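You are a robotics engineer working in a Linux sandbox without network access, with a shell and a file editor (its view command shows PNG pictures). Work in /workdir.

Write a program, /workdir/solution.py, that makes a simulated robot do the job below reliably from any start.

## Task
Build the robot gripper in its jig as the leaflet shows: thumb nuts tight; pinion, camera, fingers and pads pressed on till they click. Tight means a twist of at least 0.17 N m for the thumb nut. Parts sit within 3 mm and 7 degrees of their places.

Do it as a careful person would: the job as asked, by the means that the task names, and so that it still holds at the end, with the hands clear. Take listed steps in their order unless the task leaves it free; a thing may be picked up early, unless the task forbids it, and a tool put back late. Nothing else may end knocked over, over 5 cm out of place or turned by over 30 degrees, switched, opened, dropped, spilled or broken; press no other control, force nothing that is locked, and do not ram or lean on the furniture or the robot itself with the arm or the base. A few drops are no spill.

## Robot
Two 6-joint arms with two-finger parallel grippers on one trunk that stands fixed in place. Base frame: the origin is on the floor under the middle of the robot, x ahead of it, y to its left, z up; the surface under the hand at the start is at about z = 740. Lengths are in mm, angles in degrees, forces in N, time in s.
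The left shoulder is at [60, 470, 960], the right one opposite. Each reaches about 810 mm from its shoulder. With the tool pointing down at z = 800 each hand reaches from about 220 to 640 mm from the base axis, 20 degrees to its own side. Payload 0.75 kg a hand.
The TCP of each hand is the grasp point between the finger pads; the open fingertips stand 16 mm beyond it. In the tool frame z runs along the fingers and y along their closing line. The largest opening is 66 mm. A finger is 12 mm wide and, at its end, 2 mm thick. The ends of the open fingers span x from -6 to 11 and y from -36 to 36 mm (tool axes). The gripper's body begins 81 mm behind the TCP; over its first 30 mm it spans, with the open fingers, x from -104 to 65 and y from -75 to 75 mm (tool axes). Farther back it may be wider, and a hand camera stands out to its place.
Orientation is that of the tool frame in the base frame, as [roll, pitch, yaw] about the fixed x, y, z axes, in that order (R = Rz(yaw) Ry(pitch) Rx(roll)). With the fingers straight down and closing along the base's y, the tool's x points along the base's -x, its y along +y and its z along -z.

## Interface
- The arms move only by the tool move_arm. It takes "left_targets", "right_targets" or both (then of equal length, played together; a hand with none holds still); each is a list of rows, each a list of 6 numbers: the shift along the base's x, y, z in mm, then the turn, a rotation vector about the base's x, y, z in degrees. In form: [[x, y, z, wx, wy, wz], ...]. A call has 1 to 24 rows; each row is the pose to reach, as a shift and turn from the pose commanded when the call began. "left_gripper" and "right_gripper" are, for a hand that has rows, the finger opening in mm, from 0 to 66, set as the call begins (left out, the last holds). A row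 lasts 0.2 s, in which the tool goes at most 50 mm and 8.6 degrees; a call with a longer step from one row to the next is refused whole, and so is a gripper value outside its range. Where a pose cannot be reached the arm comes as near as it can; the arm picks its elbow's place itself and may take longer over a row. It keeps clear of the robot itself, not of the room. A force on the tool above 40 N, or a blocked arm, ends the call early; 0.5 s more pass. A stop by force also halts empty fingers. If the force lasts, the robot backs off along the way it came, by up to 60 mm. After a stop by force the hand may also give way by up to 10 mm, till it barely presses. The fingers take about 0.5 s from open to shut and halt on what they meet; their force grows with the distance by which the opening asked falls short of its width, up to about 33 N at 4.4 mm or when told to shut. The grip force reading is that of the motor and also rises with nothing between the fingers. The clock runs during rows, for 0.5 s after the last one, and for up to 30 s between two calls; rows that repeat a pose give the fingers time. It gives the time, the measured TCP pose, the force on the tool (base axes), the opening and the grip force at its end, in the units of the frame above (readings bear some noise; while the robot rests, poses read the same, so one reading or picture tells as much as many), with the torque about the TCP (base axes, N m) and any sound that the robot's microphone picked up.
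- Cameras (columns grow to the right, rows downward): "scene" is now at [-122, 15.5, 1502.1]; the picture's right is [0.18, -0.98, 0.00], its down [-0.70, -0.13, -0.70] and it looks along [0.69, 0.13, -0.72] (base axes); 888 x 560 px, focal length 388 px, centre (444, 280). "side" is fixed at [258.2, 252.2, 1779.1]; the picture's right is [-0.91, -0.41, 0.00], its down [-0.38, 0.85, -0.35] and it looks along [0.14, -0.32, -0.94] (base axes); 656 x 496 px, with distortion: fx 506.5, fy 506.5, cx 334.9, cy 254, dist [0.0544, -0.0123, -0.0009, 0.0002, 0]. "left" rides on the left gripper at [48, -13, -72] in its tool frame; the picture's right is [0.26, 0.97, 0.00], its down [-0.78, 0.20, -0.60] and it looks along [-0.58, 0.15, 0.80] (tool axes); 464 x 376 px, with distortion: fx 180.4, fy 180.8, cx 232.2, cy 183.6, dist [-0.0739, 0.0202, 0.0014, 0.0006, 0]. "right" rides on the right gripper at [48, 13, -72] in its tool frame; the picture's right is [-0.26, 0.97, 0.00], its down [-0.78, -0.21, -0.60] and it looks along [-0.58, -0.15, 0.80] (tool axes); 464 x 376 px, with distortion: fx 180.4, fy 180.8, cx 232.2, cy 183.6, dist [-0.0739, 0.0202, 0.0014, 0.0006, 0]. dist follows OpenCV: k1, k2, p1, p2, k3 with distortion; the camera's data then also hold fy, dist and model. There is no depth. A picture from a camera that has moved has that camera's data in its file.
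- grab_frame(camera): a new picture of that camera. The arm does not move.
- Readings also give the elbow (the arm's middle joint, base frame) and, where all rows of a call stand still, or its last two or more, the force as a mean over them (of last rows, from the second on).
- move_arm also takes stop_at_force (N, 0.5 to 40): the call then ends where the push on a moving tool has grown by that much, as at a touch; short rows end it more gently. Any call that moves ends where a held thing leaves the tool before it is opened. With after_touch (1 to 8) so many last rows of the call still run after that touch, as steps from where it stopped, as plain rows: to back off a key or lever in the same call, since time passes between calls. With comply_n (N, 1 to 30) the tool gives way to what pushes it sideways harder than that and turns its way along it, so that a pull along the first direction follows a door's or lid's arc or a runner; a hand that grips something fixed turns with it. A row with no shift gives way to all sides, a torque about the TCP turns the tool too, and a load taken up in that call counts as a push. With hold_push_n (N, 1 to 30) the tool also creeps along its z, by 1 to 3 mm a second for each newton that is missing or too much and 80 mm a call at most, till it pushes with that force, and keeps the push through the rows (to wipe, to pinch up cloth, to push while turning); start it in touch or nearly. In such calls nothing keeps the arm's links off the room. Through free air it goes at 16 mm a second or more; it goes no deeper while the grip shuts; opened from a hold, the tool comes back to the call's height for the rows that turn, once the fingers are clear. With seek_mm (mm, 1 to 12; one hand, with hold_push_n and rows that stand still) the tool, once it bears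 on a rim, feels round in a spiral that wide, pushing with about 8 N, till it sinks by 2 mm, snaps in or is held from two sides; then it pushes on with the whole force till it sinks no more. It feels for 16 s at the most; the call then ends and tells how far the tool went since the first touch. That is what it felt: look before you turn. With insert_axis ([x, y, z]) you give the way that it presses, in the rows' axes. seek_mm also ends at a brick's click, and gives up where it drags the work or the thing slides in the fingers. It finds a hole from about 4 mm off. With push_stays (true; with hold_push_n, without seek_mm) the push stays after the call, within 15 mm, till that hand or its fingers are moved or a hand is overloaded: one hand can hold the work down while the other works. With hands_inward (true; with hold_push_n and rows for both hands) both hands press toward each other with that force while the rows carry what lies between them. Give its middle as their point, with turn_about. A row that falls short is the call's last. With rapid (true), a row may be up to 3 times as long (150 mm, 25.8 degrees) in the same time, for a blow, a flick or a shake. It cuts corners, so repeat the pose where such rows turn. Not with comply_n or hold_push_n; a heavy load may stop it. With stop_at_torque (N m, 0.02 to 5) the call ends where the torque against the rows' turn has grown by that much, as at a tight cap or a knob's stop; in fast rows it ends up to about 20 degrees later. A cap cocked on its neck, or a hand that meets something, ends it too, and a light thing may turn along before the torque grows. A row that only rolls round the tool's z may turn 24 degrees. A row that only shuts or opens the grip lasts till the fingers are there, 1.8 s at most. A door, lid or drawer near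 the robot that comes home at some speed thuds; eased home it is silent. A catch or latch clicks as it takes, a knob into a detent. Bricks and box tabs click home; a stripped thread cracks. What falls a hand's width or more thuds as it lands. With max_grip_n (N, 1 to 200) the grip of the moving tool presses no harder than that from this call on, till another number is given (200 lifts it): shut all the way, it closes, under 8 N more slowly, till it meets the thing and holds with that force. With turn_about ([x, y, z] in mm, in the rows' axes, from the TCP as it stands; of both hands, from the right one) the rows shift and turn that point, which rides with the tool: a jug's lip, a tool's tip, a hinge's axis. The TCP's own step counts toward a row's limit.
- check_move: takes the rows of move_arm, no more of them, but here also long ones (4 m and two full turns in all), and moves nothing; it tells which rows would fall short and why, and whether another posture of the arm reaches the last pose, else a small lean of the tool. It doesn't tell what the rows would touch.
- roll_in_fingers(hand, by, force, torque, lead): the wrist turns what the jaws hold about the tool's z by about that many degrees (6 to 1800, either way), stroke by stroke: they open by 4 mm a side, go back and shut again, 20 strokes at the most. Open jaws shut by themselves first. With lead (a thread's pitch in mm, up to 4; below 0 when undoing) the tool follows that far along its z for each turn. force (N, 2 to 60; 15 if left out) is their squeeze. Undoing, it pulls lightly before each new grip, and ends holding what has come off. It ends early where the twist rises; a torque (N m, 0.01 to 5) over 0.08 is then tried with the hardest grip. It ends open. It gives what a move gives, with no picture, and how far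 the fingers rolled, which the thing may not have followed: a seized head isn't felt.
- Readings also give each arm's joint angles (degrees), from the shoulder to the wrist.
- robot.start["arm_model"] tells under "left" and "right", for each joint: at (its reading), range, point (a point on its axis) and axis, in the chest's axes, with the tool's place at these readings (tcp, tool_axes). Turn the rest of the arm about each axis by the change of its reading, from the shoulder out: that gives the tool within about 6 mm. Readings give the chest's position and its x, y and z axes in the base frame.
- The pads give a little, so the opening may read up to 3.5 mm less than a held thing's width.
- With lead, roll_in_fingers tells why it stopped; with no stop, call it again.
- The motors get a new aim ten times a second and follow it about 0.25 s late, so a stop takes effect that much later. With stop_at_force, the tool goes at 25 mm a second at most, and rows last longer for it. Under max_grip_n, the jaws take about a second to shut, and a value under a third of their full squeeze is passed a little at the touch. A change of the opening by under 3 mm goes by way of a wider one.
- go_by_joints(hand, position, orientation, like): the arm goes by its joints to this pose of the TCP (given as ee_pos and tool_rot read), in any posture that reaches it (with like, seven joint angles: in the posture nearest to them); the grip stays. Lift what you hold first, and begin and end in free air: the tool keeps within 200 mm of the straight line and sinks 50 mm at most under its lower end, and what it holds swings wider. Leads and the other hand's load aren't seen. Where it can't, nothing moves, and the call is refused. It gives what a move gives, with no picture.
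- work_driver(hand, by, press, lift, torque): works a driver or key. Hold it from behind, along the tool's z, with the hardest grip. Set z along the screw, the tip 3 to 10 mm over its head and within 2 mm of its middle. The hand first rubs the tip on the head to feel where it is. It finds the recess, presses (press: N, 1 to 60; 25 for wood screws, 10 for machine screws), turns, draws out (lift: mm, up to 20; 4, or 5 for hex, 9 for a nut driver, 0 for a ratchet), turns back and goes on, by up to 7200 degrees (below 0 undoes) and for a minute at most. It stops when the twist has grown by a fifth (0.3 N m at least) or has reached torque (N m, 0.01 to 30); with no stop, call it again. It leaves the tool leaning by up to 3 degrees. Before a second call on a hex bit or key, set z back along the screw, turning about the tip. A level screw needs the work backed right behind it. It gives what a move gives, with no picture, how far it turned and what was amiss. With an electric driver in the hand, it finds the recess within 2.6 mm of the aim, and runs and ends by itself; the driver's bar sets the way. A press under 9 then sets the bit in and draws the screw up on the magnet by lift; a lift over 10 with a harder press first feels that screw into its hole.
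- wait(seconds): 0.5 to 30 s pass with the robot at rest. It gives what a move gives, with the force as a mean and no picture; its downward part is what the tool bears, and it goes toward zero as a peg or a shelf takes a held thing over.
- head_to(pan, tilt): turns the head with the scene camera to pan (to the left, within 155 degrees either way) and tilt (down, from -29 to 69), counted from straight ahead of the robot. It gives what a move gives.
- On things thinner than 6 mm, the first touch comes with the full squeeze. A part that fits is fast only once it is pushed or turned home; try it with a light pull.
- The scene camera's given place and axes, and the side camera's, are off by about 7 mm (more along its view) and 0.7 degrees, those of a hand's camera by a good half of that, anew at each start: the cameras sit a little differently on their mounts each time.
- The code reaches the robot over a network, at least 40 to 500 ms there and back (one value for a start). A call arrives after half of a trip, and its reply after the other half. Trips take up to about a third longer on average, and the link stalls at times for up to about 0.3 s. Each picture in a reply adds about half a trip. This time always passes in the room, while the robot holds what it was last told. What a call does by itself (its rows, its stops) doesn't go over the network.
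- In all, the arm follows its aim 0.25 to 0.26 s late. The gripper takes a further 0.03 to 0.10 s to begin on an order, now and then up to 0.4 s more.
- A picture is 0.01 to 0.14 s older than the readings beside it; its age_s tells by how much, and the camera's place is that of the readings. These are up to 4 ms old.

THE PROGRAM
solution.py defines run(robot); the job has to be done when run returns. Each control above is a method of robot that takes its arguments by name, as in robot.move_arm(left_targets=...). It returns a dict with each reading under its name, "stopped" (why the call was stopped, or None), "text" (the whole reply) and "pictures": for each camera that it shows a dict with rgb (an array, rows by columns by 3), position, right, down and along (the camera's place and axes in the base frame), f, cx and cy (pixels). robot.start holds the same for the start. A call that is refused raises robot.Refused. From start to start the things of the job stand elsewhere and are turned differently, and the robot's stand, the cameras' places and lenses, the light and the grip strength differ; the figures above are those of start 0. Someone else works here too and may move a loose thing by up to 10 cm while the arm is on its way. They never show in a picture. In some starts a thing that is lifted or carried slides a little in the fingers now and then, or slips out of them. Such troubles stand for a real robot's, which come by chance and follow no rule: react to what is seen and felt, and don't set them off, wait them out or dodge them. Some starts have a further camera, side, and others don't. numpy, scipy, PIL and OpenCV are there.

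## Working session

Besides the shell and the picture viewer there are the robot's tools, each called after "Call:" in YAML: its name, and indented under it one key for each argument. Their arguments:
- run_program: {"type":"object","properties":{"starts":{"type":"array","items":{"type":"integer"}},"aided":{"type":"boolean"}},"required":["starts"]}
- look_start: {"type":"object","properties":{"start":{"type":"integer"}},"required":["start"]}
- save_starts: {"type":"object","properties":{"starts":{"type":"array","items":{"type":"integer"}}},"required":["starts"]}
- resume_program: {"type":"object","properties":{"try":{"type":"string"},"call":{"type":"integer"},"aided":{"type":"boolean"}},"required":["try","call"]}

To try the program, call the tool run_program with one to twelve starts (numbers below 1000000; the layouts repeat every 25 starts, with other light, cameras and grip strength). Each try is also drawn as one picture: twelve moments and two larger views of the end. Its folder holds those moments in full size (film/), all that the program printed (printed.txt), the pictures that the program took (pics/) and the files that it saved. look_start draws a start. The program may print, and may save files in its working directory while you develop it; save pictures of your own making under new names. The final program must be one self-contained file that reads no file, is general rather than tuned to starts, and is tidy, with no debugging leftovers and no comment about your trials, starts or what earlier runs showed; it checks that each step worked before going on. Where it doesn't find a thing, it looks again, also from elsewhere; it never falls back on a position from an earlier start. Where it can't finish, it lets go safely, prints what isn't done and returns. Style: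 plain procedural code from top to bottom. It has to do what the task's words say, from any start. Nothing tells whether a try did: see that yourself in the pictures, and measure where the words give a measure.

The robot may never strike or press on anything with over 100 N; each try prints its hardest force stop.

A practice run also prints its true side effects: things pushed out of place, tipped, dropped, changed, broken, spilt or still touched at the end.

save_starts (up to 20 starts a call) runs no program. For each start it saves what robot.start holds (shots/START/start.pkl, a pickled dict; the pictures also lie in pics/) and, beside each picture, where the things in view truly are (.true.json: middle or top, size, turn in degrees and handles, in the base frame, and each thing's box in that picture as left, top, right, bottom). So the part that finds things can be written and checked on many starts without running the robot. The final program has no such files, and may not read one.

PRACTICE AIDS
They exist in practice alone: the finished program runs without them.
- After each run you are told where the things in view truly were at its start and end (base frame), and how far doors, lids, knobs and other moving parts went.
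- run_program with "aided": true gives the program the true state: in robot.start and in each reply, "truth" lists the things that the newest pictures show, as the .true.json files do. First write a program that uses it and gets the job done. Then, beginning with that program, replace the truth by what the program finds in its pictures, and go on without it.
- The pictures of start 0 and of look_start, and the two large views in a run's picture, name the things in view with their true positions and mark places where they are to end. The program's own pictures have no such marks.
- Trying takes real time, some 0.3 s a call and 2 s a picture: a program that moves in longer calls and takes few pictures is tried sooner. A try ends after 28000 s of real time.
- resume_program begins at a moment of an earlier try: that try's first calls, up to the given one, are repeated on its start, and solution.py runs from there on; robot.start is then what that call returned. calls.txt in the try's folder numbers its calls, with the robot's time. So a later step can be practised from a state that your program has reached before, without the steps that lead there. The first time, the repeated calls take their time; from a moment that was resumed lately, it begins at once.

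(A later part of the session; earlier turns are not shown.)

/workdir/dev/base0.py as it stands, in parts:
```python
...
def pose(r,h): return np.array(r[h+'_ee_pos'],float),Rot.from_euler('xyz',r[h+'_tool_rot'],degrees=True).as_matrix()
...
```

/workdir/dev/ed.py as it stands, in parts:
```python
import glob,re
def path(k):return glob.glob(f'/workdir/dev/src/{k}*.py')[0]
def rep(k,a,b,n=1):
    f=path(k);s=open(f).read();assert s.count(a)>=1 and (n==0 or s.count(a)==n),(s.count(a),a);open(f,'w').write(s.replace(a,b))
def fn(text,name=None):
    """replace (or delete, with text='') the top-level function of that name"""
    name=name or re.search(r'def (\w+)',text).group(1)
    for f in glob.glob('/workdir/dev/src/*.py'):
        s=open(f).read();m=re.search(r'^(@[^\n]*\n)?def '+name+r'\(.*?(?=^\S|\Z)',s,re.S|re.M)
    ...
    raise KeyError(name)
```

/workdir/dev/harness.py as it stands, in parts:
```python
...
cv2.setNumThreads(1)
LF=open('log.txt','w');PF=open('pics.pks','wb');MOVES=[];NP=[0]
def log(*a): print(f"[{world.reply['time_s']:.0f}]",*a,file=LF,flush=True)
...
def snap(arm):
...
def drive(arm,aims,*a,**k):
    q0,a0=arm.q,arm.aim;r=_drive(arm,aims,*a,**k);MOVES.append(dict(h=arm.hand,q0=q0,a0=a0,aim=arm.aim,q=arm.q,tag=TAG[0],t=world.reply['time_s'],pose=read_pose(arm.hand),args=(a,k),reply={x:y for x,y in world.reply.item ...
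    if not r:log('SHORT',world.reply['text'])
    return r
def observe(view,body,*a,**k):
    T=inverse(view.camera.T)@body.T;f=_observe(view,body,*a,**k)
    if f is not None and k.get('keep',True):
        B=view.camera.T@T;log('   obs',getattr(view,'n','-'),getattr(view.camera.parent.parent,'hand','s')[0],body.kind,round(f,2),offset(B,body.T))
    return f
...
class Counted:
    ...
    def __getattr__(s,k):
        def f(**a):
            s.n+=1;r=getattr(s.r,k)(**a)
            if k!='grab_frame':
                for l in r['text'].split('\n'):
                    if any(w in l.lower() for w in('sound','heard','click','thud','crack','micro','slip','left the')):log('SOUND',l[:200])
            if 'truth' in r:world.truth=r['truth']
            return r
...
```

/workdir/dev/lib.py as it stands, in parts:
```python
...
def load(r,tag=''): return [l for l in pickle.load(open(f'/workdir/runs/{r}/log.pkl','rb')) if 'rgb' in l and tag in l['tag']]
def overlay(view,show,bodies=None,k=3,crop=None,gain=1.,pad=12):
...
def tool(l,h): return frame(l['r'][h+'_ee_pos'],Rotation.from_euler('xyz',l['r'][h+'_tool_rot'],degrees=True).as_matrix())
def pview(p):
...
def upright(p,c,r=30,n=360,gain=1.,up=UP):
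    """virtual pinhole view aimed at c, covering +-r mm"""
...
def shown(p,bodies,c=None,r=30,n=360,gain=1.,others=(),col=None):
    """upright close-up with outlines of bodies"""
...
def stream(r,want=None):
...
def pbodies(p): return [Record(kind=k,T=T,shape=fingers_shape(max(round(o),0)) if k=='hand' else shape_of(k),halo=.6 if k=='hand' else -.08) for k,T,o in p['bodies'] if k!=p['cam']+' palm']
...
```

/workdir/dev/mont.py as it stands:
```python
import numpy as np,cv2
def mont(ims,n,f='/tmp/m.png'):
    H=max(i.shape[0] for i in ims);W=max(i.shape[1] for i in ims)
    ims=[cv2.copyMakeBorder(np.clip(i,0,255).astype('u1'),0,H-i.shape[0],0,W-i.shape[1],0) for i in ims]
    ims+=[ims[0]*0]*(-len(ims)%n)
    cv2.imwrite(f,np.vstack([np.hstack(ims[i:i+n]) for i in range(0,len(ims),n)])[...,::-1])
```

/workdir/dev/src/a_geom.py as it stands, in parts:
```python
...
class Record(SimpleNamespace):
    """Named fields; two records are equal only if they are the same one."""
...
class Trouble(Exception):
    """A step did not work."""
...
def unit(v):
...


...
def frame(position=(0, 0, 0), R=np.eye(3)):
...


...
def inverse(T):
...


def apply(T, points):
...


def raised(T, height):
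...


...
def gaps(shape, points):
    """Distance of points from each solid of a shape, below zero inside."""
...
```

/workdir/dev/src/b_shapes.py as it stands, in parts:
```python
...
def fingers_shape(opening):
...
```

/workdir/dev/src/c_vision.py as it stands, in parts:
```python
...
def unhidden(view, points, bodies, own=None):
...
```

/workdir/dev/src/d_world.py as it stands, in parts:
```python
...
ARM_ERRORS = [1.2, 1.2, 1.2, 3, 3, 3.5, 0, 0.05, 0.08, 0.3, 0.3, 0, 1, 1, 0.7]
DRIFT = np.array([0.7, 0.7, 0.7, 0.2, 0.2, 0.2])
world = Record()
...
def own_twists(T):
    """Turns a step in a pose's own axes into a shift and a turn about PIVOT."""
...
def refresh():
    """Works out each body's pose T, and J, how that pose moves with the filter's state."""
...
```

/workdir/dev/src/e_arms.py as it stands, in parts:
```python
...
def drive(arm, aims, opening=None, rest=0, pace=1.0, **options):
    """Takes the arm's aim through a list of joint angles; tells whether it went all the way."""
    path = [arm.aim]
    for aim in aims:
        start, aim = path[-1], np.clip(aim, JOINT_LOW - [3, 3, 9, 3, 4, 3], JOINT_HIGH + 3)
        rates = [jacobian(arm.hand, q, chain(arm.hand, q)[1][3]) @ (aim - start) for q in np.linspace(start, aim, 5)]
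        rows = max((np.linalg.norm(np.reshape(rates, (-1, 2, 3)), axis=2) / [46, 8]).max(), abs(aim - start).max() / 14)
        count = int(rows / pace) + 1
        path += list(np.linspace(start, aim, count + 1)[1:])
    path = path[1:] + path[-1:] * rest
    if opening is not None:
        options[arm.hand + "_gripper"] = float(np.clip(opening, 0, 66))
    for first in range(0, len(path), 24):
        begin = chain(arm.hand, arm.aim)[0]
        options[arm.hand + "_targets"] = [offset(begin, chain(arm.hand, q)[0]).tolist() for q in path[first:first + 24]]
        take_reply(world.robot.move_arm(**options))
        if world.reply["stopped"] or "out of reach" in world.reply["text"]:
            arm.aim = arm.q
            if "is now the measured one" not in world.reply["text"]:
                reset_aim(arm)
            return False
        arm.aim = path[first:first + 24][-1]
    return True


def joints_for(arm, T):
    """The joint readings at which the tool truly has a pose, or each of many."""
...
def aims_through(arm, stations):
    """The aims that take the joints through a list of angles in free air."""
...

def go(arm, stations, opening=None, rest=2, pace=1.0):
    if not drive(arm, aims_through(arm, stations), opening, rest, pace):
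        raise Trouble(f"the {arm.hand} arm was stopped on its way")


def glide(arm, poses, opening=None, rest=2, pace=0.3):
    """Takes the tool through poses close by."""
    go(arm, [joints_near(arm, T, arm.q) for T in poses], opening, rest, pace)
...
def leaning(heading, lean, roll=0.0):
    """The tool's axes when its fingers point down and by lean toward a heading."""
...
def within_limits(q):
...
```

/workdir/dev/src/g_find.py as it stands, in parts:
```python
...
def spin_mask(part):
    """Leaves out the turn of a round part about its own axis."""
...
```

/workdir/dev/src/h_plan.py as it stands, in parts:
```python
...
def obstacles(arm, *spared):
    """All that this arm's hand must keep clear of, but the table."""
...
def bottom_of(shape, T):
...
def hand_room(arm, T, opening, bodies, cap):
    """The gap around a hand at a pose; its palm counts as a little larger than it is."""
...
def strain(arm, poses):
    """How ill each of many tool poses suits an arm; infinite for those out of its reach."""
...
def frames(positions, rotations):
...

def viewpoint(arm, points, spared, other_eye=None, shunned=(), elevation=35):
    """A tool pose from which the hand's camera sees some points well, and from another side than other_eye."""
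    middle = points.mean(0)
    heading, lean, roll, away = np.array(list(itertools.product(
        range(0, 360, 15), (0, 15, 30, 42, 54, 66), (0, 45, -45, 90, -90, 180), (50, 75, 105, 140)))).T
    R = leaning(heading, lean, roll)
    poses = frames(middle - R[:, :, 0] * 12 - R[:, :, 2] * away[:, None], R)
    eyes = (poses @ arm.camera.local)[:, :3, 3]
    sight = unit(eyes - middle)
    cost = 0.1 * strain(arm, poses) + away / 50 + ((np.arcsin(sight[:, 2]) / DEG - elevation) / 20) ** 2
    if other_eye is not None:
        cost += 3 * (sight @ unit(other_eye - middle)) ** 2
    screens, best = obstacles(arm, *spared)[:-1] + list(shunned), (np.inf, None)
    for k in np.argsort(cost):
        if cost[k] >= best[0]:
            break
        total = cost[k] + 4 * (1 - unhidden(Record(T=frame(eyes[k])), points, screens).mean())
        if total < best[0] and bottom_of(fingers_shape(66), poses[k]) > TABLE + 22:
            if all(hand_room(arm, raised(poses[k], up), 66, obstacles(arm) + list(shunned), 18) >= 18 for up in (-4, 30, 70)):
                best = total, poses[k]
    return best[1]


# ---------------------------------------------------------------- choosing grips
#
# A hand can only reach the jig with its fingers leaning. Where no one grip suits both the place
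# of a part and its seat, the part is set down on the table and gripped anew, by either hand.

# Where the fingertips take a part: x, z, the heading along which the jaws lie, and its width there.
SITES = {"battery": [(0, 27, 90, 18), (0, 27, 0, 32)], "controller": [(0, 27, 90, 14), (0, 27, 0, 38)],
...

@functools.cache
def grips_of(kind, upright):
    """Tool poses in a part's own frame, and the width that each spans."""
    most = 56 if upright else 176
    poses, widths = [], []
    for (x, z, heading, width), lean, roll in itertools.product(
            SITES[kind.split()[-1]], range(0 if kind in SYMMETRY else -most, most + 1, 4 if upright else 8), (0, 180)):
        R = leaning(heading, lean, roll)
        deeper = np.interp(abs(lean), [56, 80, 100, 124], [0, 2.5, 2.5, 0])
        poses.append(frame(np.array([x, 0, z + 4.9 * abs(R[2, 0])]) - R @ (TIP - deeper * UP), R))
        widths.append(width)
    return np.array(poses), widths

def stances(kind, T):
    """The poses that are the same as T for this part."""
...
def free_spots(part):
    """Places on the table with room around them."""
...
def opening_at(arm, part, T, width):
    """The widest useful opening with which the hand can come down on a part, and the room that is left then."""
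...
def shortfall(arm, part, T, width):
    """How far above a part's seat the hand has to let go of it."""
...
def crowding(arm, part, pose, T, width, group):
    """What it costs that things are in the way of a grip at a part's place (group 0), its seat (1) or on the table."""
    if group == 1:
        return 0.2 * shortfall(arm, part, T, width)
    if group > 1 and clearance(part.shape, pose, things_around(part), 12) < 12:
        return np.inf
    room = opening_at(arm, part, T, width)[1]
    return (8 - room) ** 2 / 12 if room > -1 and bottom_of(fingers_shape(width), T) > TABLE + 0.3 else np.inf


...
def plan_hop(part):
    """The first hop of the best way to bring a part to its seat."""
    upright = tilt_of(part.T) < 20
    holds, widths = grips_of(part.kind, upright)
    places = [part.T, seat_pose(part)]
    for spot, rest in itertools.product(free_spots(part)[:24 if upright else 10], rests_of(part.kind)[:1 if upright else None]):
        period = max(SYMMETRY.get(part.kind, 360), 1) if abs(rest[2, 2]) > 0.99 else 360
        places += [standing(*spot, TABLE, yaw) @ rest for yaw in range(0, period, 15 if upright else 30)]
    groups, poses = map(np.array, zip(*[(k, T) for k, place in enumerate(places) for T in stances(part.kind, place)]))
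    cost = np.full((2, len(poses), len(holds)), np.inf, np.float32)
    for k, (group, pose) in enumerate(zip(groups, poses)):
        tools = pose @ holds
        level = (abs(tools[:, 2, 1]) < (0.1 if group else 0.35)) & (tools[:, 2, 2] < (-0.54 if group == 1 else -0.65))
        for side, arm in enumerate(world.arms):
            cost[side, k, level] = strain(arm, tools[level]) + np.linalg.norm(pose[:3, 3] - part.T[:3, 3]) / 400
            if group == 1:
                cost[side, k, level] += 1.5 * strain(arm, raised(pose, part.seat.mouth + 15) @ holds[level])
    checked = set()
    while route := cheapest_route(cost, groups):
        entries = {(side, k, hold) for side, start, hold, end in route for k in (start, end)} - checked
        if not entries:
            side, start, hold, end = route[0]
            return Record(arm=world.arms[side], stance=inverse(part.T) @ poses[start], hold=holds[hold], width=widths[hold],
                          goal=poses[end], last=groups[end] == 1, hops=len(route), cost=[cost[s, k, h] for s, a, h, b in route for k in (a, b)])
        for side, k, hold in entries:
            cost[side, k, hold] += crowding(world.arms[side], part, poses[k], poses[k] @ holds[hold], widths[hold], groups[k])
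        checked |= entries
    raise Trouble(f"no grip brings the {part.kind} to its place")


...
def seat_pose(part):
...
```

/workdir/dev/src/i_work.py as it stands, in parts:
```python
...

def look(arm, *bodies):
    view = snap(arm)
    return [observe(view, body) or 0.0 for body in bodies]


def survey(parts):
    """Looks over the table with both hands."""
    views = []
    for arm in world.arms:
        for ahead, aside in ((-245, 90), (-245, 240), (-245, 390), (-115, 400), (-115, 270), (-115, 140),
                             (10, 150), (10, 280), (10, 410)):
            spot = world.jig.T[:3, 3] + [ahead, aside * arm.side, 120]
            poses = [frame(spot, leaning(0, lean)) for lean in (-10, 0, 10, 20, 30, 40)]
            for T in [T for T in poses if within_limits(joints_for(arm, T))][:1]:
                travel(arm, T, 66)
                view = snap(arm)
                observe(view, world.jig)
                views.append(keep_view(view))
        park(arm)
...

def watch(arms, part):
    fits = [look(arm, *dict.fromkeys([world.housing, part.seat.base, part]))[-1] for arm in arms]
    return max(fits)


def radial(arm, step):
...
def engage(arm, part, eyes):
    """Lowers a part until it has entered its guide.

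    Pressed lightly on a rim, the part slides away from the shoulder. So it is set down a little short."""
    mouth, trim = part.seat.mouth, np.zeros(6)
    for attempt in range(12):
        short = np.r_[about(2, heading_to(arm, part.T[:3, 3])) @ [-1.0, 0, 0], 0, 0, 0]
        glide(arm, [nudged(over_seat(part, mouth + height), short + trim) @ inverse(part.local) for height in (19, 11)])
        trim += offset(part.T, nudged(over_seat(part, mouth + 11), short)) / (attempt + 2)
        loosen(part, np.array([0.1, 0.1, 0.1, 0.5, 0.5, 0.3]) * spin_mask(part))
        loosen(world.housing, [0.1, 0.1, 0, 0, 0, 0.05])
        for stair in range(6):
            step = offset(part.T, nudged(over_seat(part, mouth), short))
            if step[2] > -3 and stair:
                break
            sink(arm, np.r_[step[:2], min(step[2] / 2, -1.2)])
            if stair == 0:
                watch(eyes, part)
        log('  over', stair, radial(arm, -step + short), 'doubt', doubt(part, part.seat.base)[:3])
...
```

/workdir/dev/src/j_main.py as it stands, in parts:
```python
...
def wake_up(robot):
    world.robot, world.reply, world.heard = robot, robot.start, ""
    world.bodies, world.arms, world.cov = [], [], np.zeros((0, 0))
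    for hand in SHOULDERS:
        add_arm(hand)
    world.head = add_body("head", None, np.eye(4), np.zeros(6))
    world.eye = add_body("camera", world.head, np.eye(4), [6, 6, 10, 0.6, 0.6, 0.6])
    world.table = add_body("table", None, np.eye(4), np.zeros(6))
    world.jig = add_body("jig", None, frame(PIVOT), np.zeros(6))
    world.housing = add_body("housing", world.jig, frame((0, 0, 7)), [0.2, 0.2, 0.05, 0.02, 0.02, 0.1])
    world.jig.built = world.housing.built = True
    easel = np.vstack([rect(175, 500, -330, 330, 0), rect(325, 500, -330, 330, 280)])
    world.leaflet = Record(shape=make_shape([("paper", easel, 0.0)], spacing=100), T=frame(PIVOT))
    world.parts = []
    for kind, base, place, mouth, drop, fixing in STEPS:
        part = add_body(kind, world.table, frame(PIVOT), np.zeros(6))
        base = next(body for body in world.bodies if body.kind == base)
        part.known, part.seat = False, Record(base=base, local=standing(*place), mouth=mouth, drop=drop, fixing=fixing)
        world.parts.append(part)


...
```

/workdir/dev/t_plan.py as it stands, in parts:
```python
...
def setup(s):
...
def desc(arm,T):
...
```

Call:
run_program:
  starts: [2]
  aided: true

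```text
start 2: the program ran to its end; ended at 248 s after 139 calls; force stops 0; side effects: gr battery is still touched; picture: runs/023_start2/film.png
truly, at the start (base frame, mm): servo motor middle [414.0, 158.0, 767.0], turned -106.0 degrees; motor controller middle [397.0, 218.0, 760.0], turned -85.0 degrees; battery pack middle [346.0, 275.0, 760.0], turned -74.0 degrees; guide deck middle [522.0, 162.0, 751.0], turned -87.0 degrees; slotted cover middle [660.0, 248.0, 748.0], turned -108.0 degrees; orange rack bar middle [316.0, -204.0, 757.0], turned -62.0 degrees; steel roller middle [417.0, -122.0, 745.0], turned -59.0 degrees; cover spacer middle [634.0, -319.0, 746.0], turned -77.0 degrees; blue rack bar middle [453.0, -366.0, 757.0], turned -111.0 degrees; steel roller middle [453.0, -212.0, 745.0], turned -79.0 degrees; cover spacer middle [510.0, -418.0, 746.0], turned -115.0 degrees; brass pinion middle [562.0, 316.0, 745.0], turned -110.0 degrees; thumb nut middle [667.0, -127.0, 751.0], turned -58.0 degrees; thumb nut middle [557.0, -254.0, 751.0], turned -67.0 degrees; palm camera middle [619.0, -220.0, 749.0], turned -106.0 degrees; orange finger middle [579.0, -385.0, 770.0], turned -92.0 degrees
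truly, at the end (base frame, mm): servo motor middle [414.0, 158.0, 767.0], turned -106.0 degrees; motor controller middle [397.0, 218.0, 760.0], turned -85.0 degrees; battery pack middle [555.0, -16.0, 797.0], turned -89.0 degrees; guide deck middle [522.0, 162.0, 751.0], turned -87.0 degrees; slotted cover middle [660.0, 248.0, 748.0], turned -108.0 degrees; orange rack bar middle [316.0, -204.0, 757.0], turned -62.0 degrees; steel roller middle [417.0, -122.0, 745.0], turned -59.0 degrees; cover spacer middle [634.0, -319.0, 746.0], turned -77.0 degrees; blue rack bar middle [453.0, -366.0, 757.0], turned -111.0 degrees; steel roller middle [453.0, -212.0, 745.0], turned -79.0 degrees; cover spacer middle [510.0, -418.0, 746.0], turned -115.0 degrees; brass pinion middle [562.0, 316.0, 745.0], turned -110.0 degrees; thumb nut middle [667.0, -127.0, 751.0], turned -58.0 degrees; thumb nut middle [557.0, -254.0, 751.0], turned -67.0 degrees; palm camera middle [619.0, -220.0, 749.0], turned -106.0 degrees; orange finger middle [579.0, -385.0, 770.0], turned -92.0 degrees
rk.py", line 219, in build_in
    fit(part, hop)
    ~~~^^^^^^^^^^^
  File "/workdir/dev/src/i_work.py", line 186, in fit
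    bear_down(arm, part.T[:3, 3], max(height_of(part) - short, 0) * (force < 6), force)
    ~~~~~~~~~^^^^^^^^^^^^^^^^^^^^^^^^^^^^^^^^^^^^^^^^^^^^^^^^^^^^^^^^^^^^^^^^^^^^^^^^^^
  File "/workdir/dev/src/i_work.py", line 169, in bear_down
    drive(arm, [aim, aim + push_offset(arm, point, force)][depth == 0:], rest=2, pace=0.12)
               ~~~~~~~~~~~~~~~~~~~~~~~~~~~~~~~~~~~~~~~~~~~^^^^^^^^^^^^^
TypeError: slice indices must be integers or None or have an __index__ method
```

```bash
cd /workdir && grep -v "   obs" runs/023*/log.txt | cut -c1-200 | head -120
```

```text
[103] [('battery', 0.82), ('controller', 0.83), ('servo', 0.72), ('deck', 0.82), ('pinion', 0.72), ('blue rack', 0.77), ('orange rack', 0.76), ('spacer', 0.85), ('spacer', 0.81), ('roller', 0.6), ('ro
[103] CHECKPOINT 0 call 68
[140] PART battery True 0.86 [342.49 274.35 740.  ] 105
[140]  hop left 18 lean 0 False [-54.  33.  98.   2.  49.  18.]
[157]   pick miss [ 0.6  -0.11 -1.21 -0.21 -0.4  -0.32]
[159]   opening 16.9 18
[161]   in hand [-0.7   0.15  1.11  0.36  0.41  0.18] 16.9
[171]   put [ 0.42  0.59  0.13  0.19 -0.03  0.28]
[175]   left at [ 0.26  0.24 -0.01 -0.04 -0.01  0.41]
[175]  hop right 18 lean 44 True [  55.   61.   52.  -51.   46. -105.]
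[191]   pick miss [-0.03  1.71 -0.42  0.34 -0.71  0.44]
[193]   opening 16.9 18
[195]   in hand [-0.32 -1.24  1.3  -0.08  0.87  0.78] 16.9
[224]   over 2 [-1.31 -0.95  2.63  0.54  0.57  0.33] doubt [0.27 0.21 0.19]
[234]   over 5 [ 0.31  0.06  3.01  0.3  -0.35  0.06] doubt [0.32 0.29 0.3 ]
[236]   land [ 1.9  -1.11  2.6   0.7  -1.32 -0.1 ]
[238]   land [ 2.55 -0.96  2.07  0.76 -1.74 -0.16]
[239]   land [ 4.17 -1.13  1.48  0.92 -2.24 -0.08]
[246]   over 3 [-1.91  0.85  0.79  0.44  0.78  0.46] doubt [0.28 0.24 0.24]
[248]   land [-2.66 -1.24 -6.01  0.24  0.9   0.55]
[248] Traceback (most recent call last):
  File "/workdir/dev/harness.py", line 29, in run
    try:f(robot)
        ~^^^^^^^
  File "solution.py", line 10, in run
    build_in(part)
    ~~~~~~~~^^^^^^
  File "/workdir/dev/src/i_work.py", line 219, in build_in
    fit(part, hop)
    ~~~^^^^^^^^^^^
  File "/workdir/dev/src/i_work.py", line 186, in fit
    bear_down(arm, part.T[:3, 3], max(height_of(part) - short, 0) * (force < 6), force)
    ~~~~~~~~~^^^^^^^^^^^^^^^^^^^^^^^^^^^^^^^^^^^^^^^^^^^^^^^^^^^^^^^^^^^^^^^^^^^^^^^^^^
  File "/workdir/dev/src/i_work.py", line 169, in bear_down
    drive(arm, [aim, aim + push_offset(arm, point, force)][depth == 0:], rest=2, pace=0.12)
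               ~~~~~~~~~~~~~~~~~~~~~~~~~~~~~~~~~~~~~~~~~~~^^^^^^^^^^^^^
TypeError: slice indices must be integers or None or have an __index__ method

[248] cpu 33
```

```bash
cd /workdir && python - <<'EOF'
f='dev/harness.py';s=open(f).read()
s=s.replace("        B=view.camera.T@T;log(","        pickle.dump((getattr(view,'n',-1),body.kind,inverse(view.camera.T)@body.T,f),OF);OF.flush()\n        B=view.camera.T@T;log(").replace("MOVES=[];","OF=open('obs.pks','wb');MOVES=[];")
open(f,'w').write(s)
EOF
cat > dev/v.py <<'EOF'
"""v.py RUN kind radius n n ...   close-ups (fitted outline if observed, else expected); radius 0 = whole pictures"""
import sys;sys.path.insert(0,'/workdir/dev')
from lib import *
r,kind,rad=sys.argv[1],sys.argv[2],float(sys.argv[3]);N=[int(a) for a in sys.argv[4:]];O={}
r=r if 'start' in r else r+'*'
try:
    f=open(glob.glob(f'/workdir/runs/{r}/obs.pks')[0],'rb')
    while True:n,k,T,fit=pickle.load(f);O[n,k]=T
except Exception:pass
ims=[]
for p in stream(r,N):
    B=pbodies(p)
    for (n,k),T in O.items():
        if n==p['n']:
            c=[b for b in B if b.kind==k]
            if c:min(c,key=lambda b:np.linalg.norm(b.T[:3,3]-(p['T']@T)[:3,3])).T=p['T']@T
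    if rad:
        b=min([b for b in B if kind in b.kind],key=lambda b:np.linalg.norm(b.T[:3,3]-apply(p['tool'],(10,0,40)))-(b.T[2,3]>760)*100);c=apply(b.T,b.shape.middle)
        near=[b]+[x for x in B if x is not b and np.linalg.norm(apply(x.T,x.shape.middle)-c)<x.shape.radius+rad]
        im=shown(p,near,c,rad,330,1.5,B) if not os.environ.get('RAW') else upright(p,c,rad,330,1.5).astype('u1')
    else:im=overlay(pview(p),[b for b in B if kind in b.kind],B,1,gain=1.4)
    ims.append(cv2.putText(np.ascontiguousarray(im),f"{p['n']} {p['cam'][0]} t{p['t']:.0f}",(3,12),0,.45,(255,0,0)))
mont(ims,min(len(ims),4 if rad else 3))
EOF
grep obs runs/023*/log.txt | tail -22; python dev/v.py 023 battery 40 48 49 50 51 52 53 54 55
```

```text
[161]    obs 35 l battery 0.83 [ 0.3   0.1  -0.14  0.01 -0.05  0.15]
[168]    obs 36 l battery 0.88 [-0.05 -0.07 -0.16 -0.06  0.21  0.09]
[175]    obs 37 l battery 0.88 [-0.    0.64  0.21  0.11  0.02 -0.13]
[185]    obs 38 r battery 0.75 [-0.29 -1.15 -1.31 -0.23  0.04 -0.11]
[187]    obs 39 r battery 0.83 [ 0.25  0.06 -1.21 -0.03 -0.09  0.1 ]
[195]    obs 40 r battery 0.9 [ 0.27 -0.1  -0.88 -0.32 -0.23 -1.31]
[219]    obs 41 l housing 0.79 [ 0.28 -1.45  0.86 -0.1  -0.3   0.12]
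[219]    obs 41 l battery 0.47 [-0.35  0.89 -1.69  0.12  0.39 -0.19]
[219]    obs 42 r housing 0.69 [-1.45  0.53 -0.53  0.26  0.54 -0.21]
[219]    obs 42 r battery 0.22 [-0.  0. -0. -0. -0. -0.]
[222]    obs 43 l housing 0.84 [-0.08 -0.41 -0.04 -0.04  0.02  0.  ]
[222]    obs 43 l battery 0.58 [-0.41  0.34 -0.91 -0.33  0.59  0.22]
[222]    obs 44 r housing 0.78 [-0.63  0.35 -0.73 -0.01  0.   -0.05]
[222]    obs 44 r battery 0.47 [-0.17  0.1  -0.14  0.98  0.54  0.28]
[228]    obs 45 l housing 0.83 [ 0.08 -0.11 -0.03 -0.01  0.    0.01]
[228]    obs 45 l battery 0.42 [ 0.  0.  0.  0.  0. -0.]
[228]    obs 46 r housing 0.82 [-0.2  -0.16 -0.21 -0.07 -0.1   0.07]
[228]    obs 46 r battery 0.34 [-0.  0. -0. -0.  0.  0.]
[244]    obs 47 l housing 0.83 [ 0.04 -0.1  -0.09 -0.01  0.03  0.01]
[244]    obs 47 l battery 0.55 [-0.94  0.41 -1.25 -0.36  0.94  0.27]
[244]    obs 48 r housing 0.84 [-0.29  0.61 -0.89  0.12  0.02 -0.01]
[244]    obs 48 r battery 0.62 [-0.29 -0.15 -0.16  1.04  0.49  0.18]
```

View /tmp/m.png

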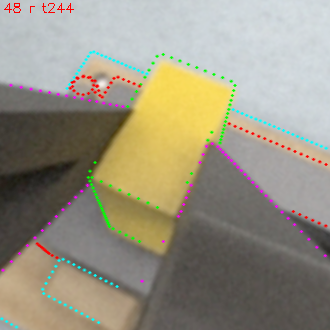

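```bash
cd /workdir && python dev/v.py 023 battery 40 38 39 40 42 41 43 45 47
```

```text
(no output)
```

View /tmp/m.png

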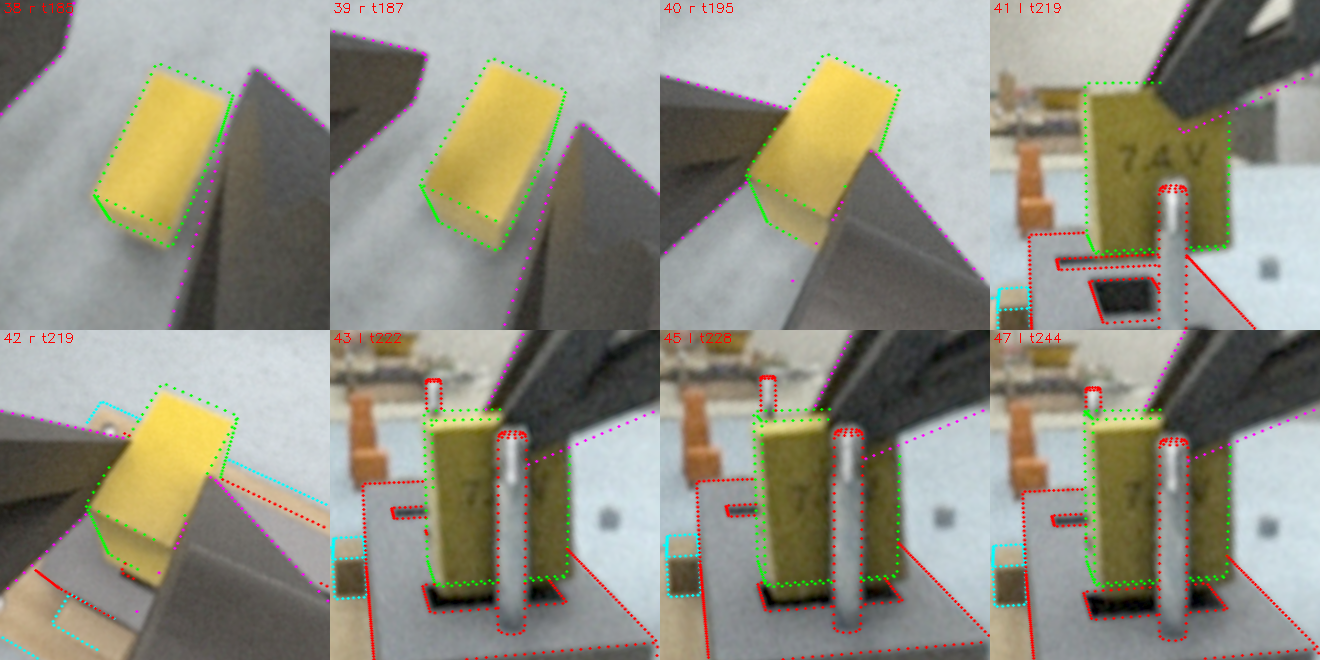

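```bash
cd /workdir/dev && python - <<'EOF'
from ed import *
fn('''
def loosen(body, sigma, axes=None):
    """Adds doubt about a body's pose, in its own axes or in those of another pose."""
    spread = np.diag(sigma) if axes is None else np.linalg.solve(own_twists(body.T), own_twists(axes)) * sigma
    world.cov[body.slot, body.slot] += spread @ spread.T
''')
fn('''
def look(arm, *bodies):
    view = snap(arm)
    return [track(view, body) for body in bodies]


def track(view, body):
    """Observes a body; one that is held may have slid in the fingers."""
    if any(body is arm.held for arm in world.arms):
        fit, cov = observe(view, body, keep=False) or 0.0, world.cov.copy()
        if fit < 0.88:
            loosen(body, [3, 0.2, 3, 0.7, 5, 0.7], body.parent.T @ frame(TIP))
            if (observe(view, body, keep=False) or 0.0) < max(fit + 0.06, 0.5):
                world.cov = cov
            else:
                log('  SLID', round(fit, 2))
    return observe(view, body) or 0.0
''')
fn('''
def watch(arms, part):
    views = [snap(arm) for arm in arms][::-1]
    return max([[track(view, body) for view in views] for body in dict.fromkeys([world.housing, part.seat.base, part])][-1])
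''')
rep('i',"[depth == 0:]","[int(depth == 0):]")
rep('i','''        loosen(part, np.array([0.1, 0.1, 0.1, 0.5, 0.5, 0.3]) * spin_mask(part))
''','''        loosen(part, [0.3, 0.1, 0.3, 0.3, 1.5, 0.3], arm.tool.T @ frame(TIP))
''')
rep('d',"DRIFT = np.array([0.7, 0.7, 0.7, 0.2, 0.2, 0.2])","DRIFT = np.array([1.0, 1.0, 1.0, 0.3, 0.3, 0.3])")
EOF
cd ..; python -c "
import sys;sys.path.insert(0,'dev')
from t_plan import *
setup(2)
for p in world.parts[:11]:p.local=seat_pose(p);p.known=p.built=True;refresh()
p=world.parts[11];H,W=grips_of('cover',True);print(p.T)
for arm in world.arms:
  for S in stances('cover',p.T):
    for h in H[::3]:
        T=S@h
        if within_limits(joints_for(arm,T)):print(arm.hand,desc(arm,T),opening_at(arm,p,T,58),bottom_of(fingers_shape(58),T))
print([shortfall(arm,p,S@H[14],58) for S in stances('cover',seat_pose(p))],len(free_spots(p)))
"
```

```text
[[  0.33  -0.95   0.   656.03]
 [  0.95   0.33   0.   245.15]
 [  0.     0.     1.   740.  ]
 [  0.     0.     0.     1.  ]]
[np.float64(0.0), np.float64(0.0)] 38
```

Call:
run_program:
  starts: [2]
  aided: true

```text
start 2: the program ran to its end; ended at 129 s after 71 calls; force stops 0; side effects: none; picture: runs/024_start2/film.png
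truly, at the start (base frame, mm): servo motor middle [414.0, 158.0, 767.0], turned -106.0 degrees; motor controller middle [397.0, 218.0, 760.0], turned -85.0 degrees; battery pack middle [346.0, 275.0, 760.0], turned -74.0 degrees; guide deck middle [522.0, 162.0, 751.0], turned -87.0 degrees; slotted cover middle [660.0, 248.0, 748.0], turned -108.0 degrees; orange rack bar middle [316.0, -204.0, 757.0], turned -62.0 degrees; steel roller middle [417.0, -122.0, 745.0], turned -59.0 degrees; cover spacer middle [634.0, -319.0, 746.0], turned -77.0 degrees; blue rack bar middle [453.0, -366.0, 757.0], turned -111.0 degrees; steel roller middle [453.0, -212.0, 745.0], turned -79.0 degrees; cover spacer middle [510.0, -418.0, 746.0], turned -115.0 degrees; brass pinion middle [562.0, 316.0, 745.0], turned -110.0 degrees; thumb nut middle [667.0, -127.0, 751.0], turned -58.0 degrees; thumb nut middle [557.0, -254.0, 751.0], turned -67.0 degrees; palm camera middle [619.0, -220.0, 749.0], turned -106.0 degrees; orange finger middle [579.0, -385.0, 770.0], turned -92.0 degrees
truly, at the end (base frame, mm): servo motor middle [414.0, 158.0, 767.0], turned -106.0 degrees; motor controller middle [397.0, 218.0, 760.0], turned -85.0 degrees; battery pack middle [346.0, 275.0, 760.0], turned -74.0 degrees; guide deck middle [522.0, 162.0, 751.0], turned -87.0 degrees; slotted cover middle [660.0, 248.0, 748.0], turned -108.0 degrees; orange rack bar middle [316.0, -204.0, 757.0], turned -62.0 degrees; steel roller middle [417.0, -122.0, 745.0], turned -59.0 degrees; cover spacer middle [634.0, -319.0, 746.0], turned -77.0 degrees; blue rack bar middle [453.0, -366.0, 757.0], turned -111.0 degrees; steel roller middle [453.0, -212.0, 745.0], turned -79.0 degrees; cover spacer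 middle [510.0, -418.0, 746.0], turned -115.0 degrees; brass pinion middle [562.0, 316.0, 745.0], turned -110.0 degrees; thumb nut middle [667.0, -127.0, 751.0], turned -58.0 degrees; thumb nut middle [557.0, -254.0, 751.0], turned -67.0 degrees; palm camera middle [619.0, -220.0, 749.0], turned -106.0 degrees; orange finger middle [579.0, -385.0, 770.0], turned -92.0 degrees
n
    build_in(part)
    ~~~~~~~~^^^^^^
  File "/workdir/dev/src/i_work.py", line 215, in build_in
    if not (part.known and inspect(part)):
                           ~~~~~~~^^^^^^
  File "/workdir/dev/src/i_work.py", line 47, in inspect
    travel(arm, T, 66)
    ~~~~~~^^^^^^^^^^^^
  File "/workdir/dev/src/h_plan.py", line 47, in travel
    return go(arm, [end] + [joints_for(arm, T)] * int(level > T[2, 3]), opening, rest, 0.8)
  File "/workdir/dev/src/e_arms.py", line 138, in go
    raise Trouble(f"the {arm.hand} arm was stopped on its way")
lib.Trouble: the left arm was stopped on its way
```

```bash
cd /workdir && grep -v "   obs" runs/024*/log.txt | grep -vE "opening|CHECK|  put|left at" | cut -c1-150 | head -120
```

```text
[104] [('battery', 0.77), ('controller', 0.84), ('servo', 0.7), ('deck', 0.82), ('pinion', 0.73), ('blue rack', 0.75), ('orange rack', 0.76), ('spacer
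[128] SHORT time_s: 128.5
left_ee_pos: [321.8, 283.8, 824.4]
left_tool_rot: [167.1, -39.6, 41.8]
left_force: [0.1, -0.4, 3.9]
left_ft_torque: [0.06, -0.1, -0.04]
left_grasp_force: 0.1
left_joint angles: [59.4, 13.8, 0.0, 137.3, -67.0, 45.2, -27.3]
left_elbow: [126.0, 358.9, 1236.7]
right_ee_pos: [335.7, -402.2, 979.1]
right_tool_rot: [-176.3, 12.6, -157.0]
right_force: [3.3, 0.8, -1.0]
right_ft_torque: [-0.02, -0.01, 0.01]
right_grasp_force: 0.0
right_joint angles: [15.2, -20.2, 0.0, 127.3, -2.2, 60.0, -6.6]
right_elbow: [14.0, -482.1, 1262.0]
chest position: [0.2, 0.0, 960.0]
chest axes: [[1.0, 0.0, 0.0], [0.0, 1.0, 0.0], [0.0, 0.0, 1.0]]
head pan, tilt: [-7.7, 47.6]
[128] Traceback (most recent call last):
  File "/workdir/dev/harness.py", line 30, in run
    try:f(robot)
        ~^^^^^^^
  File "solution.py", line 10, in run
    build_in(part)
    ~~~~~~~~^^^^^^
  File "/workdir/dev/src/i_work.py", line 215, in build_in
    if not (part.known and inspect(part)):
                           ~~~~~~~^^^^^^
  File "/workdir/dev/src/i_work.py", line 47, in inspect
    travel(arm, T, 66)
    ~~~~~~^^^^^^^^^^^^
  File "/workdir/dev/src/h_plan.py", line 47, in travel
  File "/workdir/dev/src/e_arms.py", line 138, in go
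    raise Trouble(f"the {arm.hand} arm was stopped on its way")
lib.Trouble: the left arm was stopped on its way

[128] cpu 22
```

```bash
cd /workdir && python -c "
import sys;sys.path.insert(0,'dev')
from lib import *
M=pickle.load(open(glob.glob('runs/024*/moves.pkl')[0],'rb'))
m=M[-1];print(m['reply']['stopped'],m['q0'],m['q'],m['t'],M[-2]['t'],M[-3]['t'])
"; grep -n -i "reach\|short\|row" runs/024*/log.txt | cut -c1-500; tail -5 runs/024*/calls.txt | cut -c1-400; grep -h -i "out of reach" -r runs/00*/printed.txt runs/01*/log.txt | head -3 | cut -c1-400
```

```text
None [-14.66 -19.43 125.69   2.03  63.31  -2.23] [-59.38  13.79 137.35  67.    45.19  27.29] 128.5 103.7 100.8
660:[128] SHORT time_s: 128.5
67 101.0 s grab_frame
68 103.7 s move_arm
69 126.8 s move_arm
70 127.6 s move_arm
71 128.5 s go_by_joints
move left [ 232.7 -142.7 1027.8] err [  -3.9 -101.5   13.2] [-30.6 -25.9  -2.1] F [4.1, -9.7, -6.7] 14.6 32.0 None 132.3 ["left hand out of reach, approached as far as the arm can: row 2 (row 2: the arm can't take that pose from this posture; short by 3.0 mm and 2.0 degrees)"]
move right [ 41.5 290.1 966.9] err [ -0.1  -4.  -15.2] [-3.6  0.4 -1. ] F [3.8, -7.1, 6.3] 0.0 25.2 None 102.7 ["right hand out of reach, approached as far as the arm can: row 19 (row 19: the arm can't take that pose from this posture; short by 6.0 mm and 2.0 degrees)"]
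move left [  31.  -290.   965.6] err [  3.7   2.8 -15.2] [3.2 0.5 0.7] F [0.7, 9.5, 2.3] 19.6 29.3 None 105.4 ["left hand out of reach, approached as far as the arm can: row 19 (row 19: the arm can't take that pose from this posture; short by 8.0 mm and 3.0 degrees)"]
```

```bash
cd /workdir/dev && python - <<'EOF'
from ed import *
s=open(path('h')).read();a=s.index("# Where the fingertips take a part");b=s.index("@functools.cache\ndef grips_of")
s=s[:a]+'''# Where the fingertips take a part: x, z, the heading along which the jaws lie, its width there, and a drawback.
SITES = {"battery": [(0, 27, 90, 18, 0), (0, 27, 0, 32, 0)], "controller": [(0, 27, 90, 14, 0), (0, 27, 0, 38, 0)],
         "servo": [(0, 27, 0, 20, 0), (0, 27, 90, 40, 0)], "deck": [(0, 2.5, 0, 58, 0), (-30, 2.5, 0, 58, 2)],
         "cover": [(0, 1.2, 0, 58, 0), (-30, 1.2, 0, 58, 3)] + [(0, 8, heading, 6, 2) for heading in (40, 65, 90, 115, 140)],
         "pinion": [(0, 3, 0, 17, 0)], "roller": [(2, 4.5, 0, 12, 0)], "spacer": [(0, 4, 0, 16, 0)],
         "camera": [(0, 4, 0, 24, 0)], "nut": [(0, 13, 0, 24, 0)], "rack": [(0, 18, 0, 10, 0), (0, 18, 90, 10, 0)],
         "finger": [(0, 6, 0, 22, 0), (0, 6, 90, 22, 0), (-1, 22, 0, 21, 0)], "pad": [(0, 10, 0, 24, 0), (0, 10, 90, 16, 0)]}


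'''+s[b:];open(path('h'),'w').write(s)
fn('''
@functools.cache
def grips_of(kind, upright):
    """Tool poses in a part's own frame, the width that each spans, and their drawbacks."""
    most, grips = 56 if upright else 176, []
    for (x, z, heading, width, drawback), lean, roll in itertools.product(
            SITES[kind.split()[-1]], range(0 if kind in SYMMETRY else -most, most + 1, 4 if upright else 8), (0, 180)):
        R = leaning(heading, lean, roll)
        deeper = np.interp(abs(lean), [56, 80, 100, 124], [0, 2.5, 2.5, 0])
        grips.append((frame(np.array([x, 0, z + 4.9 * abs(R[2, 0])]) - R @ (TIP - deeper * UP), R), width, drawback))
    return [np.array(column) for column in zip(*grips)]
''')
rep('h',"holds, widths = grips_of","holds, widths, drawbacks = grips_of")
rep('h',"strain(arm, tools[level]) + np.linalg","strain(arm, tools[level]) + drawbacks[level] + np.linalg")
rep('h',"        return 0.2 * shortfall(arm, part, T, width)","        return 0.2 * shortfall(arm, part, T, width) + 20 * (width < 8)")
fn('''
def viewpoint(arm, points, spared, other_eye=None, shunned=(), elevation=35):
    """A tool pose from which the hand's camera sees some points well, and from another side than other_eye."""
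    middle, bodies = points.mean(0), obstacles(arm) + list(shunned)
    heading, lean, roll, away = np.array(list(itertools.product(
        range(0, 360, 15), (0, 15, 30, 42, 54, 66), (0, 45, -45, 90, -90, 180), (50, 70, 100, 140)))).T
    R = leaning(heading, lean, roll)
    poses = frames(middle - R[:, :, 0] * 12 - R[:, :, 2] * away[:, None], R)
    eyes = (poses @ arm.camera.local)[:, :3, 3]
    sight = unit(eyes - middle)
    cost = 0.1 * strain(arm, poses) + away / 50 + ((np.arcsin(sight[:, 2]) / DEG - elevation) / 20) ** 2
    cost += abs(joints_for(arm, poses) - arm.q).max(1) / 250
    if other_eye is not None:
        cost += 3 * (sight @ unit(other_eye - middle)) ** 2
    for outermost in ((3, -34, 16, 1), (3, 34, 16, 1), (0, -70, -81, 1), (0, 70, -81, 1)):
        spots = (poses @ outermost)[:, :3]
        cost[spots[:, 2] < TABLE + 28] = np.inf
        for body in bodies:
            near = np.isfinite(cost) & (np.linalg.norm(spots - apply(body.T, body.shape.middle), axis=1) < body.shape.radius + 24)
            cost[near] += np.where(gaps(body.shape, apply(inverse(body.T), spots[near])).min(1) < 24, np.inf, 0)
    screens, order = [body for body in bodies if body not in spared], np.argsort(cost)[:min(np.isfinite(cost).sum(), 200)]
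    for k in order:
        cost[k] += 4 * (1 - unhidden(Record(T=frame(eyes[k])), points, screens).mean())
    for k in order[np.argsort(cost[order])]:
        if all(hand_room(arm, raised(poses[k], up), 66, bodies, 16) >= 16 for up in (-4, 30, 70)):
            return poses[k]
    return None
''')
rep('j',"spacing=100), T=frame(PIVOT))","spacing=100), T=frame(PIVOT), halo=0.0)")
fn('''
def go(arm, stations, opening=None, rest=2, pace=1.0):
    if drive(arm, aims_through(arm, stations), opening, rest, pace):
        return
    if world.stopped or not drive(arm, aims_through(arm, stations[-2:]), opening, rest, pace):
        raise Trouble(f"the {arm.hand} arm was stopped on its way")
''')
rep('e','''        if world.reply["stopped"] or "out of reach" in world.reply["text"]:''','''        world.stopped = world.reply["stopped"]
        if world.stopped or "out of reach" in world.reply["text"]:''')
s=open('harness.py').read().replace("'slip','left the')):log('SOUND',l[:200])","'slip','left the','reach','stopped')):log('SOUND',l[:300])").replace("log('SHORT',world.reply['text'])","log('SHORT',q0,aims[-1],arm.q)");open('harness.py','w').write(s)
EOF
cd ..;  python dev/t_plan.py 2 0 5 9 13 18 | grep -E "^no|cover|deck" | cut -c1-170
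```

```text
deck l w 58 h0 l0 q[55, 60, 0, 65, -126] -> [420.  80.] h0 l0 q[50, 70, 0, 60, -122] [0.  0.3 1.  1.9] 0s
deck r w 58 h75 l28 q[59, 56, 16, 39, 148] -> SEAT h90 l28 q[58, 49, 27, 60, 110] [0.7 1.9] 0s
cover l w 6 h-19 l20 q[59, 53, 1, 48, -2] -> [420.  80.] h-15 l20 q[41, 89, 21, 36, -52] [2.3 3.  1.4 2.2] 0s
cover r w 58 h75 l28 q[59, 56, 16, 39, 148] -> SEAT h90 l28 q[56, 49, 27, 62, 112] [0.7 1.8] 0s
deck l w 58 h0 l0 q[50, 71, 0, 60, -102] -> [380.  80.] h0 l0 q[46, 78, 0, 56, -80] [0.  0.6 1.2 3. ] 0s
deck r w 58 h30 l32 q[55, 66, -32, 36, -122] -> SEAT h91 l32 q[60, 47, 32, 60, 107] [0.6 2.8] 0s
cover l w 6 h-18 l20 q[59, 52, 3, 49, -8] -> [420.  20.] h-25 l20 q[48, 75, 15, 40, -40] [2.4 3.  1.4 2.7] 0s
cover r w 58 h90 l32 q[52, 73, 38, 37, 109] -> SEAT h91 l32 q[58, 46, 31, 62, 108] [0.6 2.4] 0s
deck l w 58 h-77 l36 q[42, 96, -55, 42, -69] -> SEAT h-89 l36 q[60, 48, -37, 56, -106] [0.8 3.1] 0s
cover l w 6 h-26 l12 q[59, 51, -3, 58, 14] -> [500. 340.] h95 l12 q[41, 88, 13, 57, -124] [2.2 2.5 1.2 3. ] 1s
cover l w 58 h30 l36 q[35, 113, 70, 33, 58] -> SEAT h-89 l36 q[58, 48, -36, 58, -107] [0.8 3. ] 0s
no grip brings the blue finger to its place
deck l w 58 h0 l0 q[56, 58, 0, 66, -119] -> [420.  80.] h0 l0 q[50, 70, 0, 60, -122] [0.  0.4 1.1 2.2] 0s
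deck r w 58 h75 l28 q[59, 56, 16, 39, 148] -> SEAT h90 l28 q[59, 48, 27, 61, 110] [0.7 2. ] 0s
cover l w 6 h-33 l20 q[58, 56, -6, 47, 15] -> [420.  20.] h-40 l20 q[47, 78, 7, 36, -18] [2.3 3.  1.3 2.2] 0s
cover r w 58 h75 l28 q[50, 75, 23, 31, 137] -> SEAT h90 l28 q[57, 47, 27, 63, 112] [0.5 1.9] 0s
deck l w 58 h59 l40 q[57, 66, 44, 67, 65] -> SEAT h-90 l40 q[63, 45, -41, 57, -102] [1.  4.5] 0s
cover l w 6 h-3 l28 q[60, 53, 9, 40, -18] -> [520. 360.] h-60 l28 q[35, 106, -47, 32, 95] [2.7 3.  1.5 4.1] 1s
cover l w 58 h30 l40 q[37, 112, 79, 34, 52] -> SEAT h-90 l40 q[61, 45, -40, 58, -104] [1.  4.1] 0s
deck l w 58 h-88 l40 q[47, 89, -52, 54, -60] -> SEAT h-90 l40 q[62, 47, -42, 56, -101] [1. 4.] 0s
cover l w 58 h-75 l40 q[59, 62, -48, 55, -82] -> SEAT h-90 l40 q[59, 47, -41, 58, -103] [1.2 3.5] 0s
```

Call:
run_program:
  starts: [2]
  aided: true

```text
start 2: the program ran to its end; ended at 530 s after 308 calls; force stops 0; side effects: none; picture: runs/025_start2/film.png
truly, at the start (base frame, mm): servo motor middle [414.0, 158.0, 767.0], turned -106.0 degrees; motor controller middle [397.0, 218.0, 760.0], turned -85.0 degrees; battery pack middle [346.0, 275.0, 760.0], turned -74.0 degrees; guide deck middle [522.0, 162.0, 751.0], turned -87.0 degrees; slotted cover middle [660.0, 248.0, 748.0], turned -108.0 degrees; orange rack bar middle [316.0, -204.0, 757.0], turned -62.0 degrees; steel roller middle [417.0, -122.0, 745.0], turned -59.0 degrees; cover spacer middle [634.0, -319.0, 746.0], turned -77.0 degrees; blue rack bar middle [453.0, -366.0, 757.0], turned -111.0 degrees; steel roller middle [453.0, -212.0, 745.0], turned -79.0 degrees; cover spacer middle [510.0, -418.0, 746.0], turned -115.0 degrees; brass pinion middle [562.0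, 316.0, 745.0], turned -110.0 degrees; thumb nut middle [667.0, -127.0, 751.0], turned -58.0 degrees; thumb nut middle [557.0, -254.0, 751.0], turned -67.0 degrees; palm camera middle [619.0, -220.0, 749.0], turned -106.0 degrees; orange finger middle [579.0, -385.0, 770.0], turned -92.0 degrees
truly, at the end (base frame, mm): servo motor middle [555.0, -54.0, 779.0], turned -90.0 degrees; motor controller middle [555.0, -98.0, 772.0], turned -89.0 degrees; battery pack middle [554.0, -15.0, 772.0], turned 90.0 degrees; guide deck middle [522.0, 162.0, 751.0], turned -87.0 degrees; slotted cover middle [660.0, 248.0, 748.0], turned -108.0 degrees; orange rack bar middle [316.0, -204.0, 757.0], turned -62.0 degrees; steel roller middle [417.0, -122.0, 745.0], turned -59.0 degrees; cover spacer middle [634.0, -319.0, 746.0], turned -77.0 degrees; blue rack bar middle [453.0, -366.0, 757.0], turned -111.0 degrees; steel roller middle [453.0, -212.0, 745.0], turned -79.0 degrees; cover spacer middle [510.0, -418.0, 746.0], turned -115.0 degrees; brass pinion middle [562.0, 316.0, 745.0], turned -110.0 degrees; thumb nut middle [667.0, -127.0, 751.0], turned -58.0 degrees; thumb nut middle [557.0, -254.0, 751.0], turned -67.0 degrees; palm camera middle [619.0, -220.0, 749.0], turned -106.0 degrees; orange finger middle [579.0, -385.0, 770.0], turned -92.0 degrees
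```

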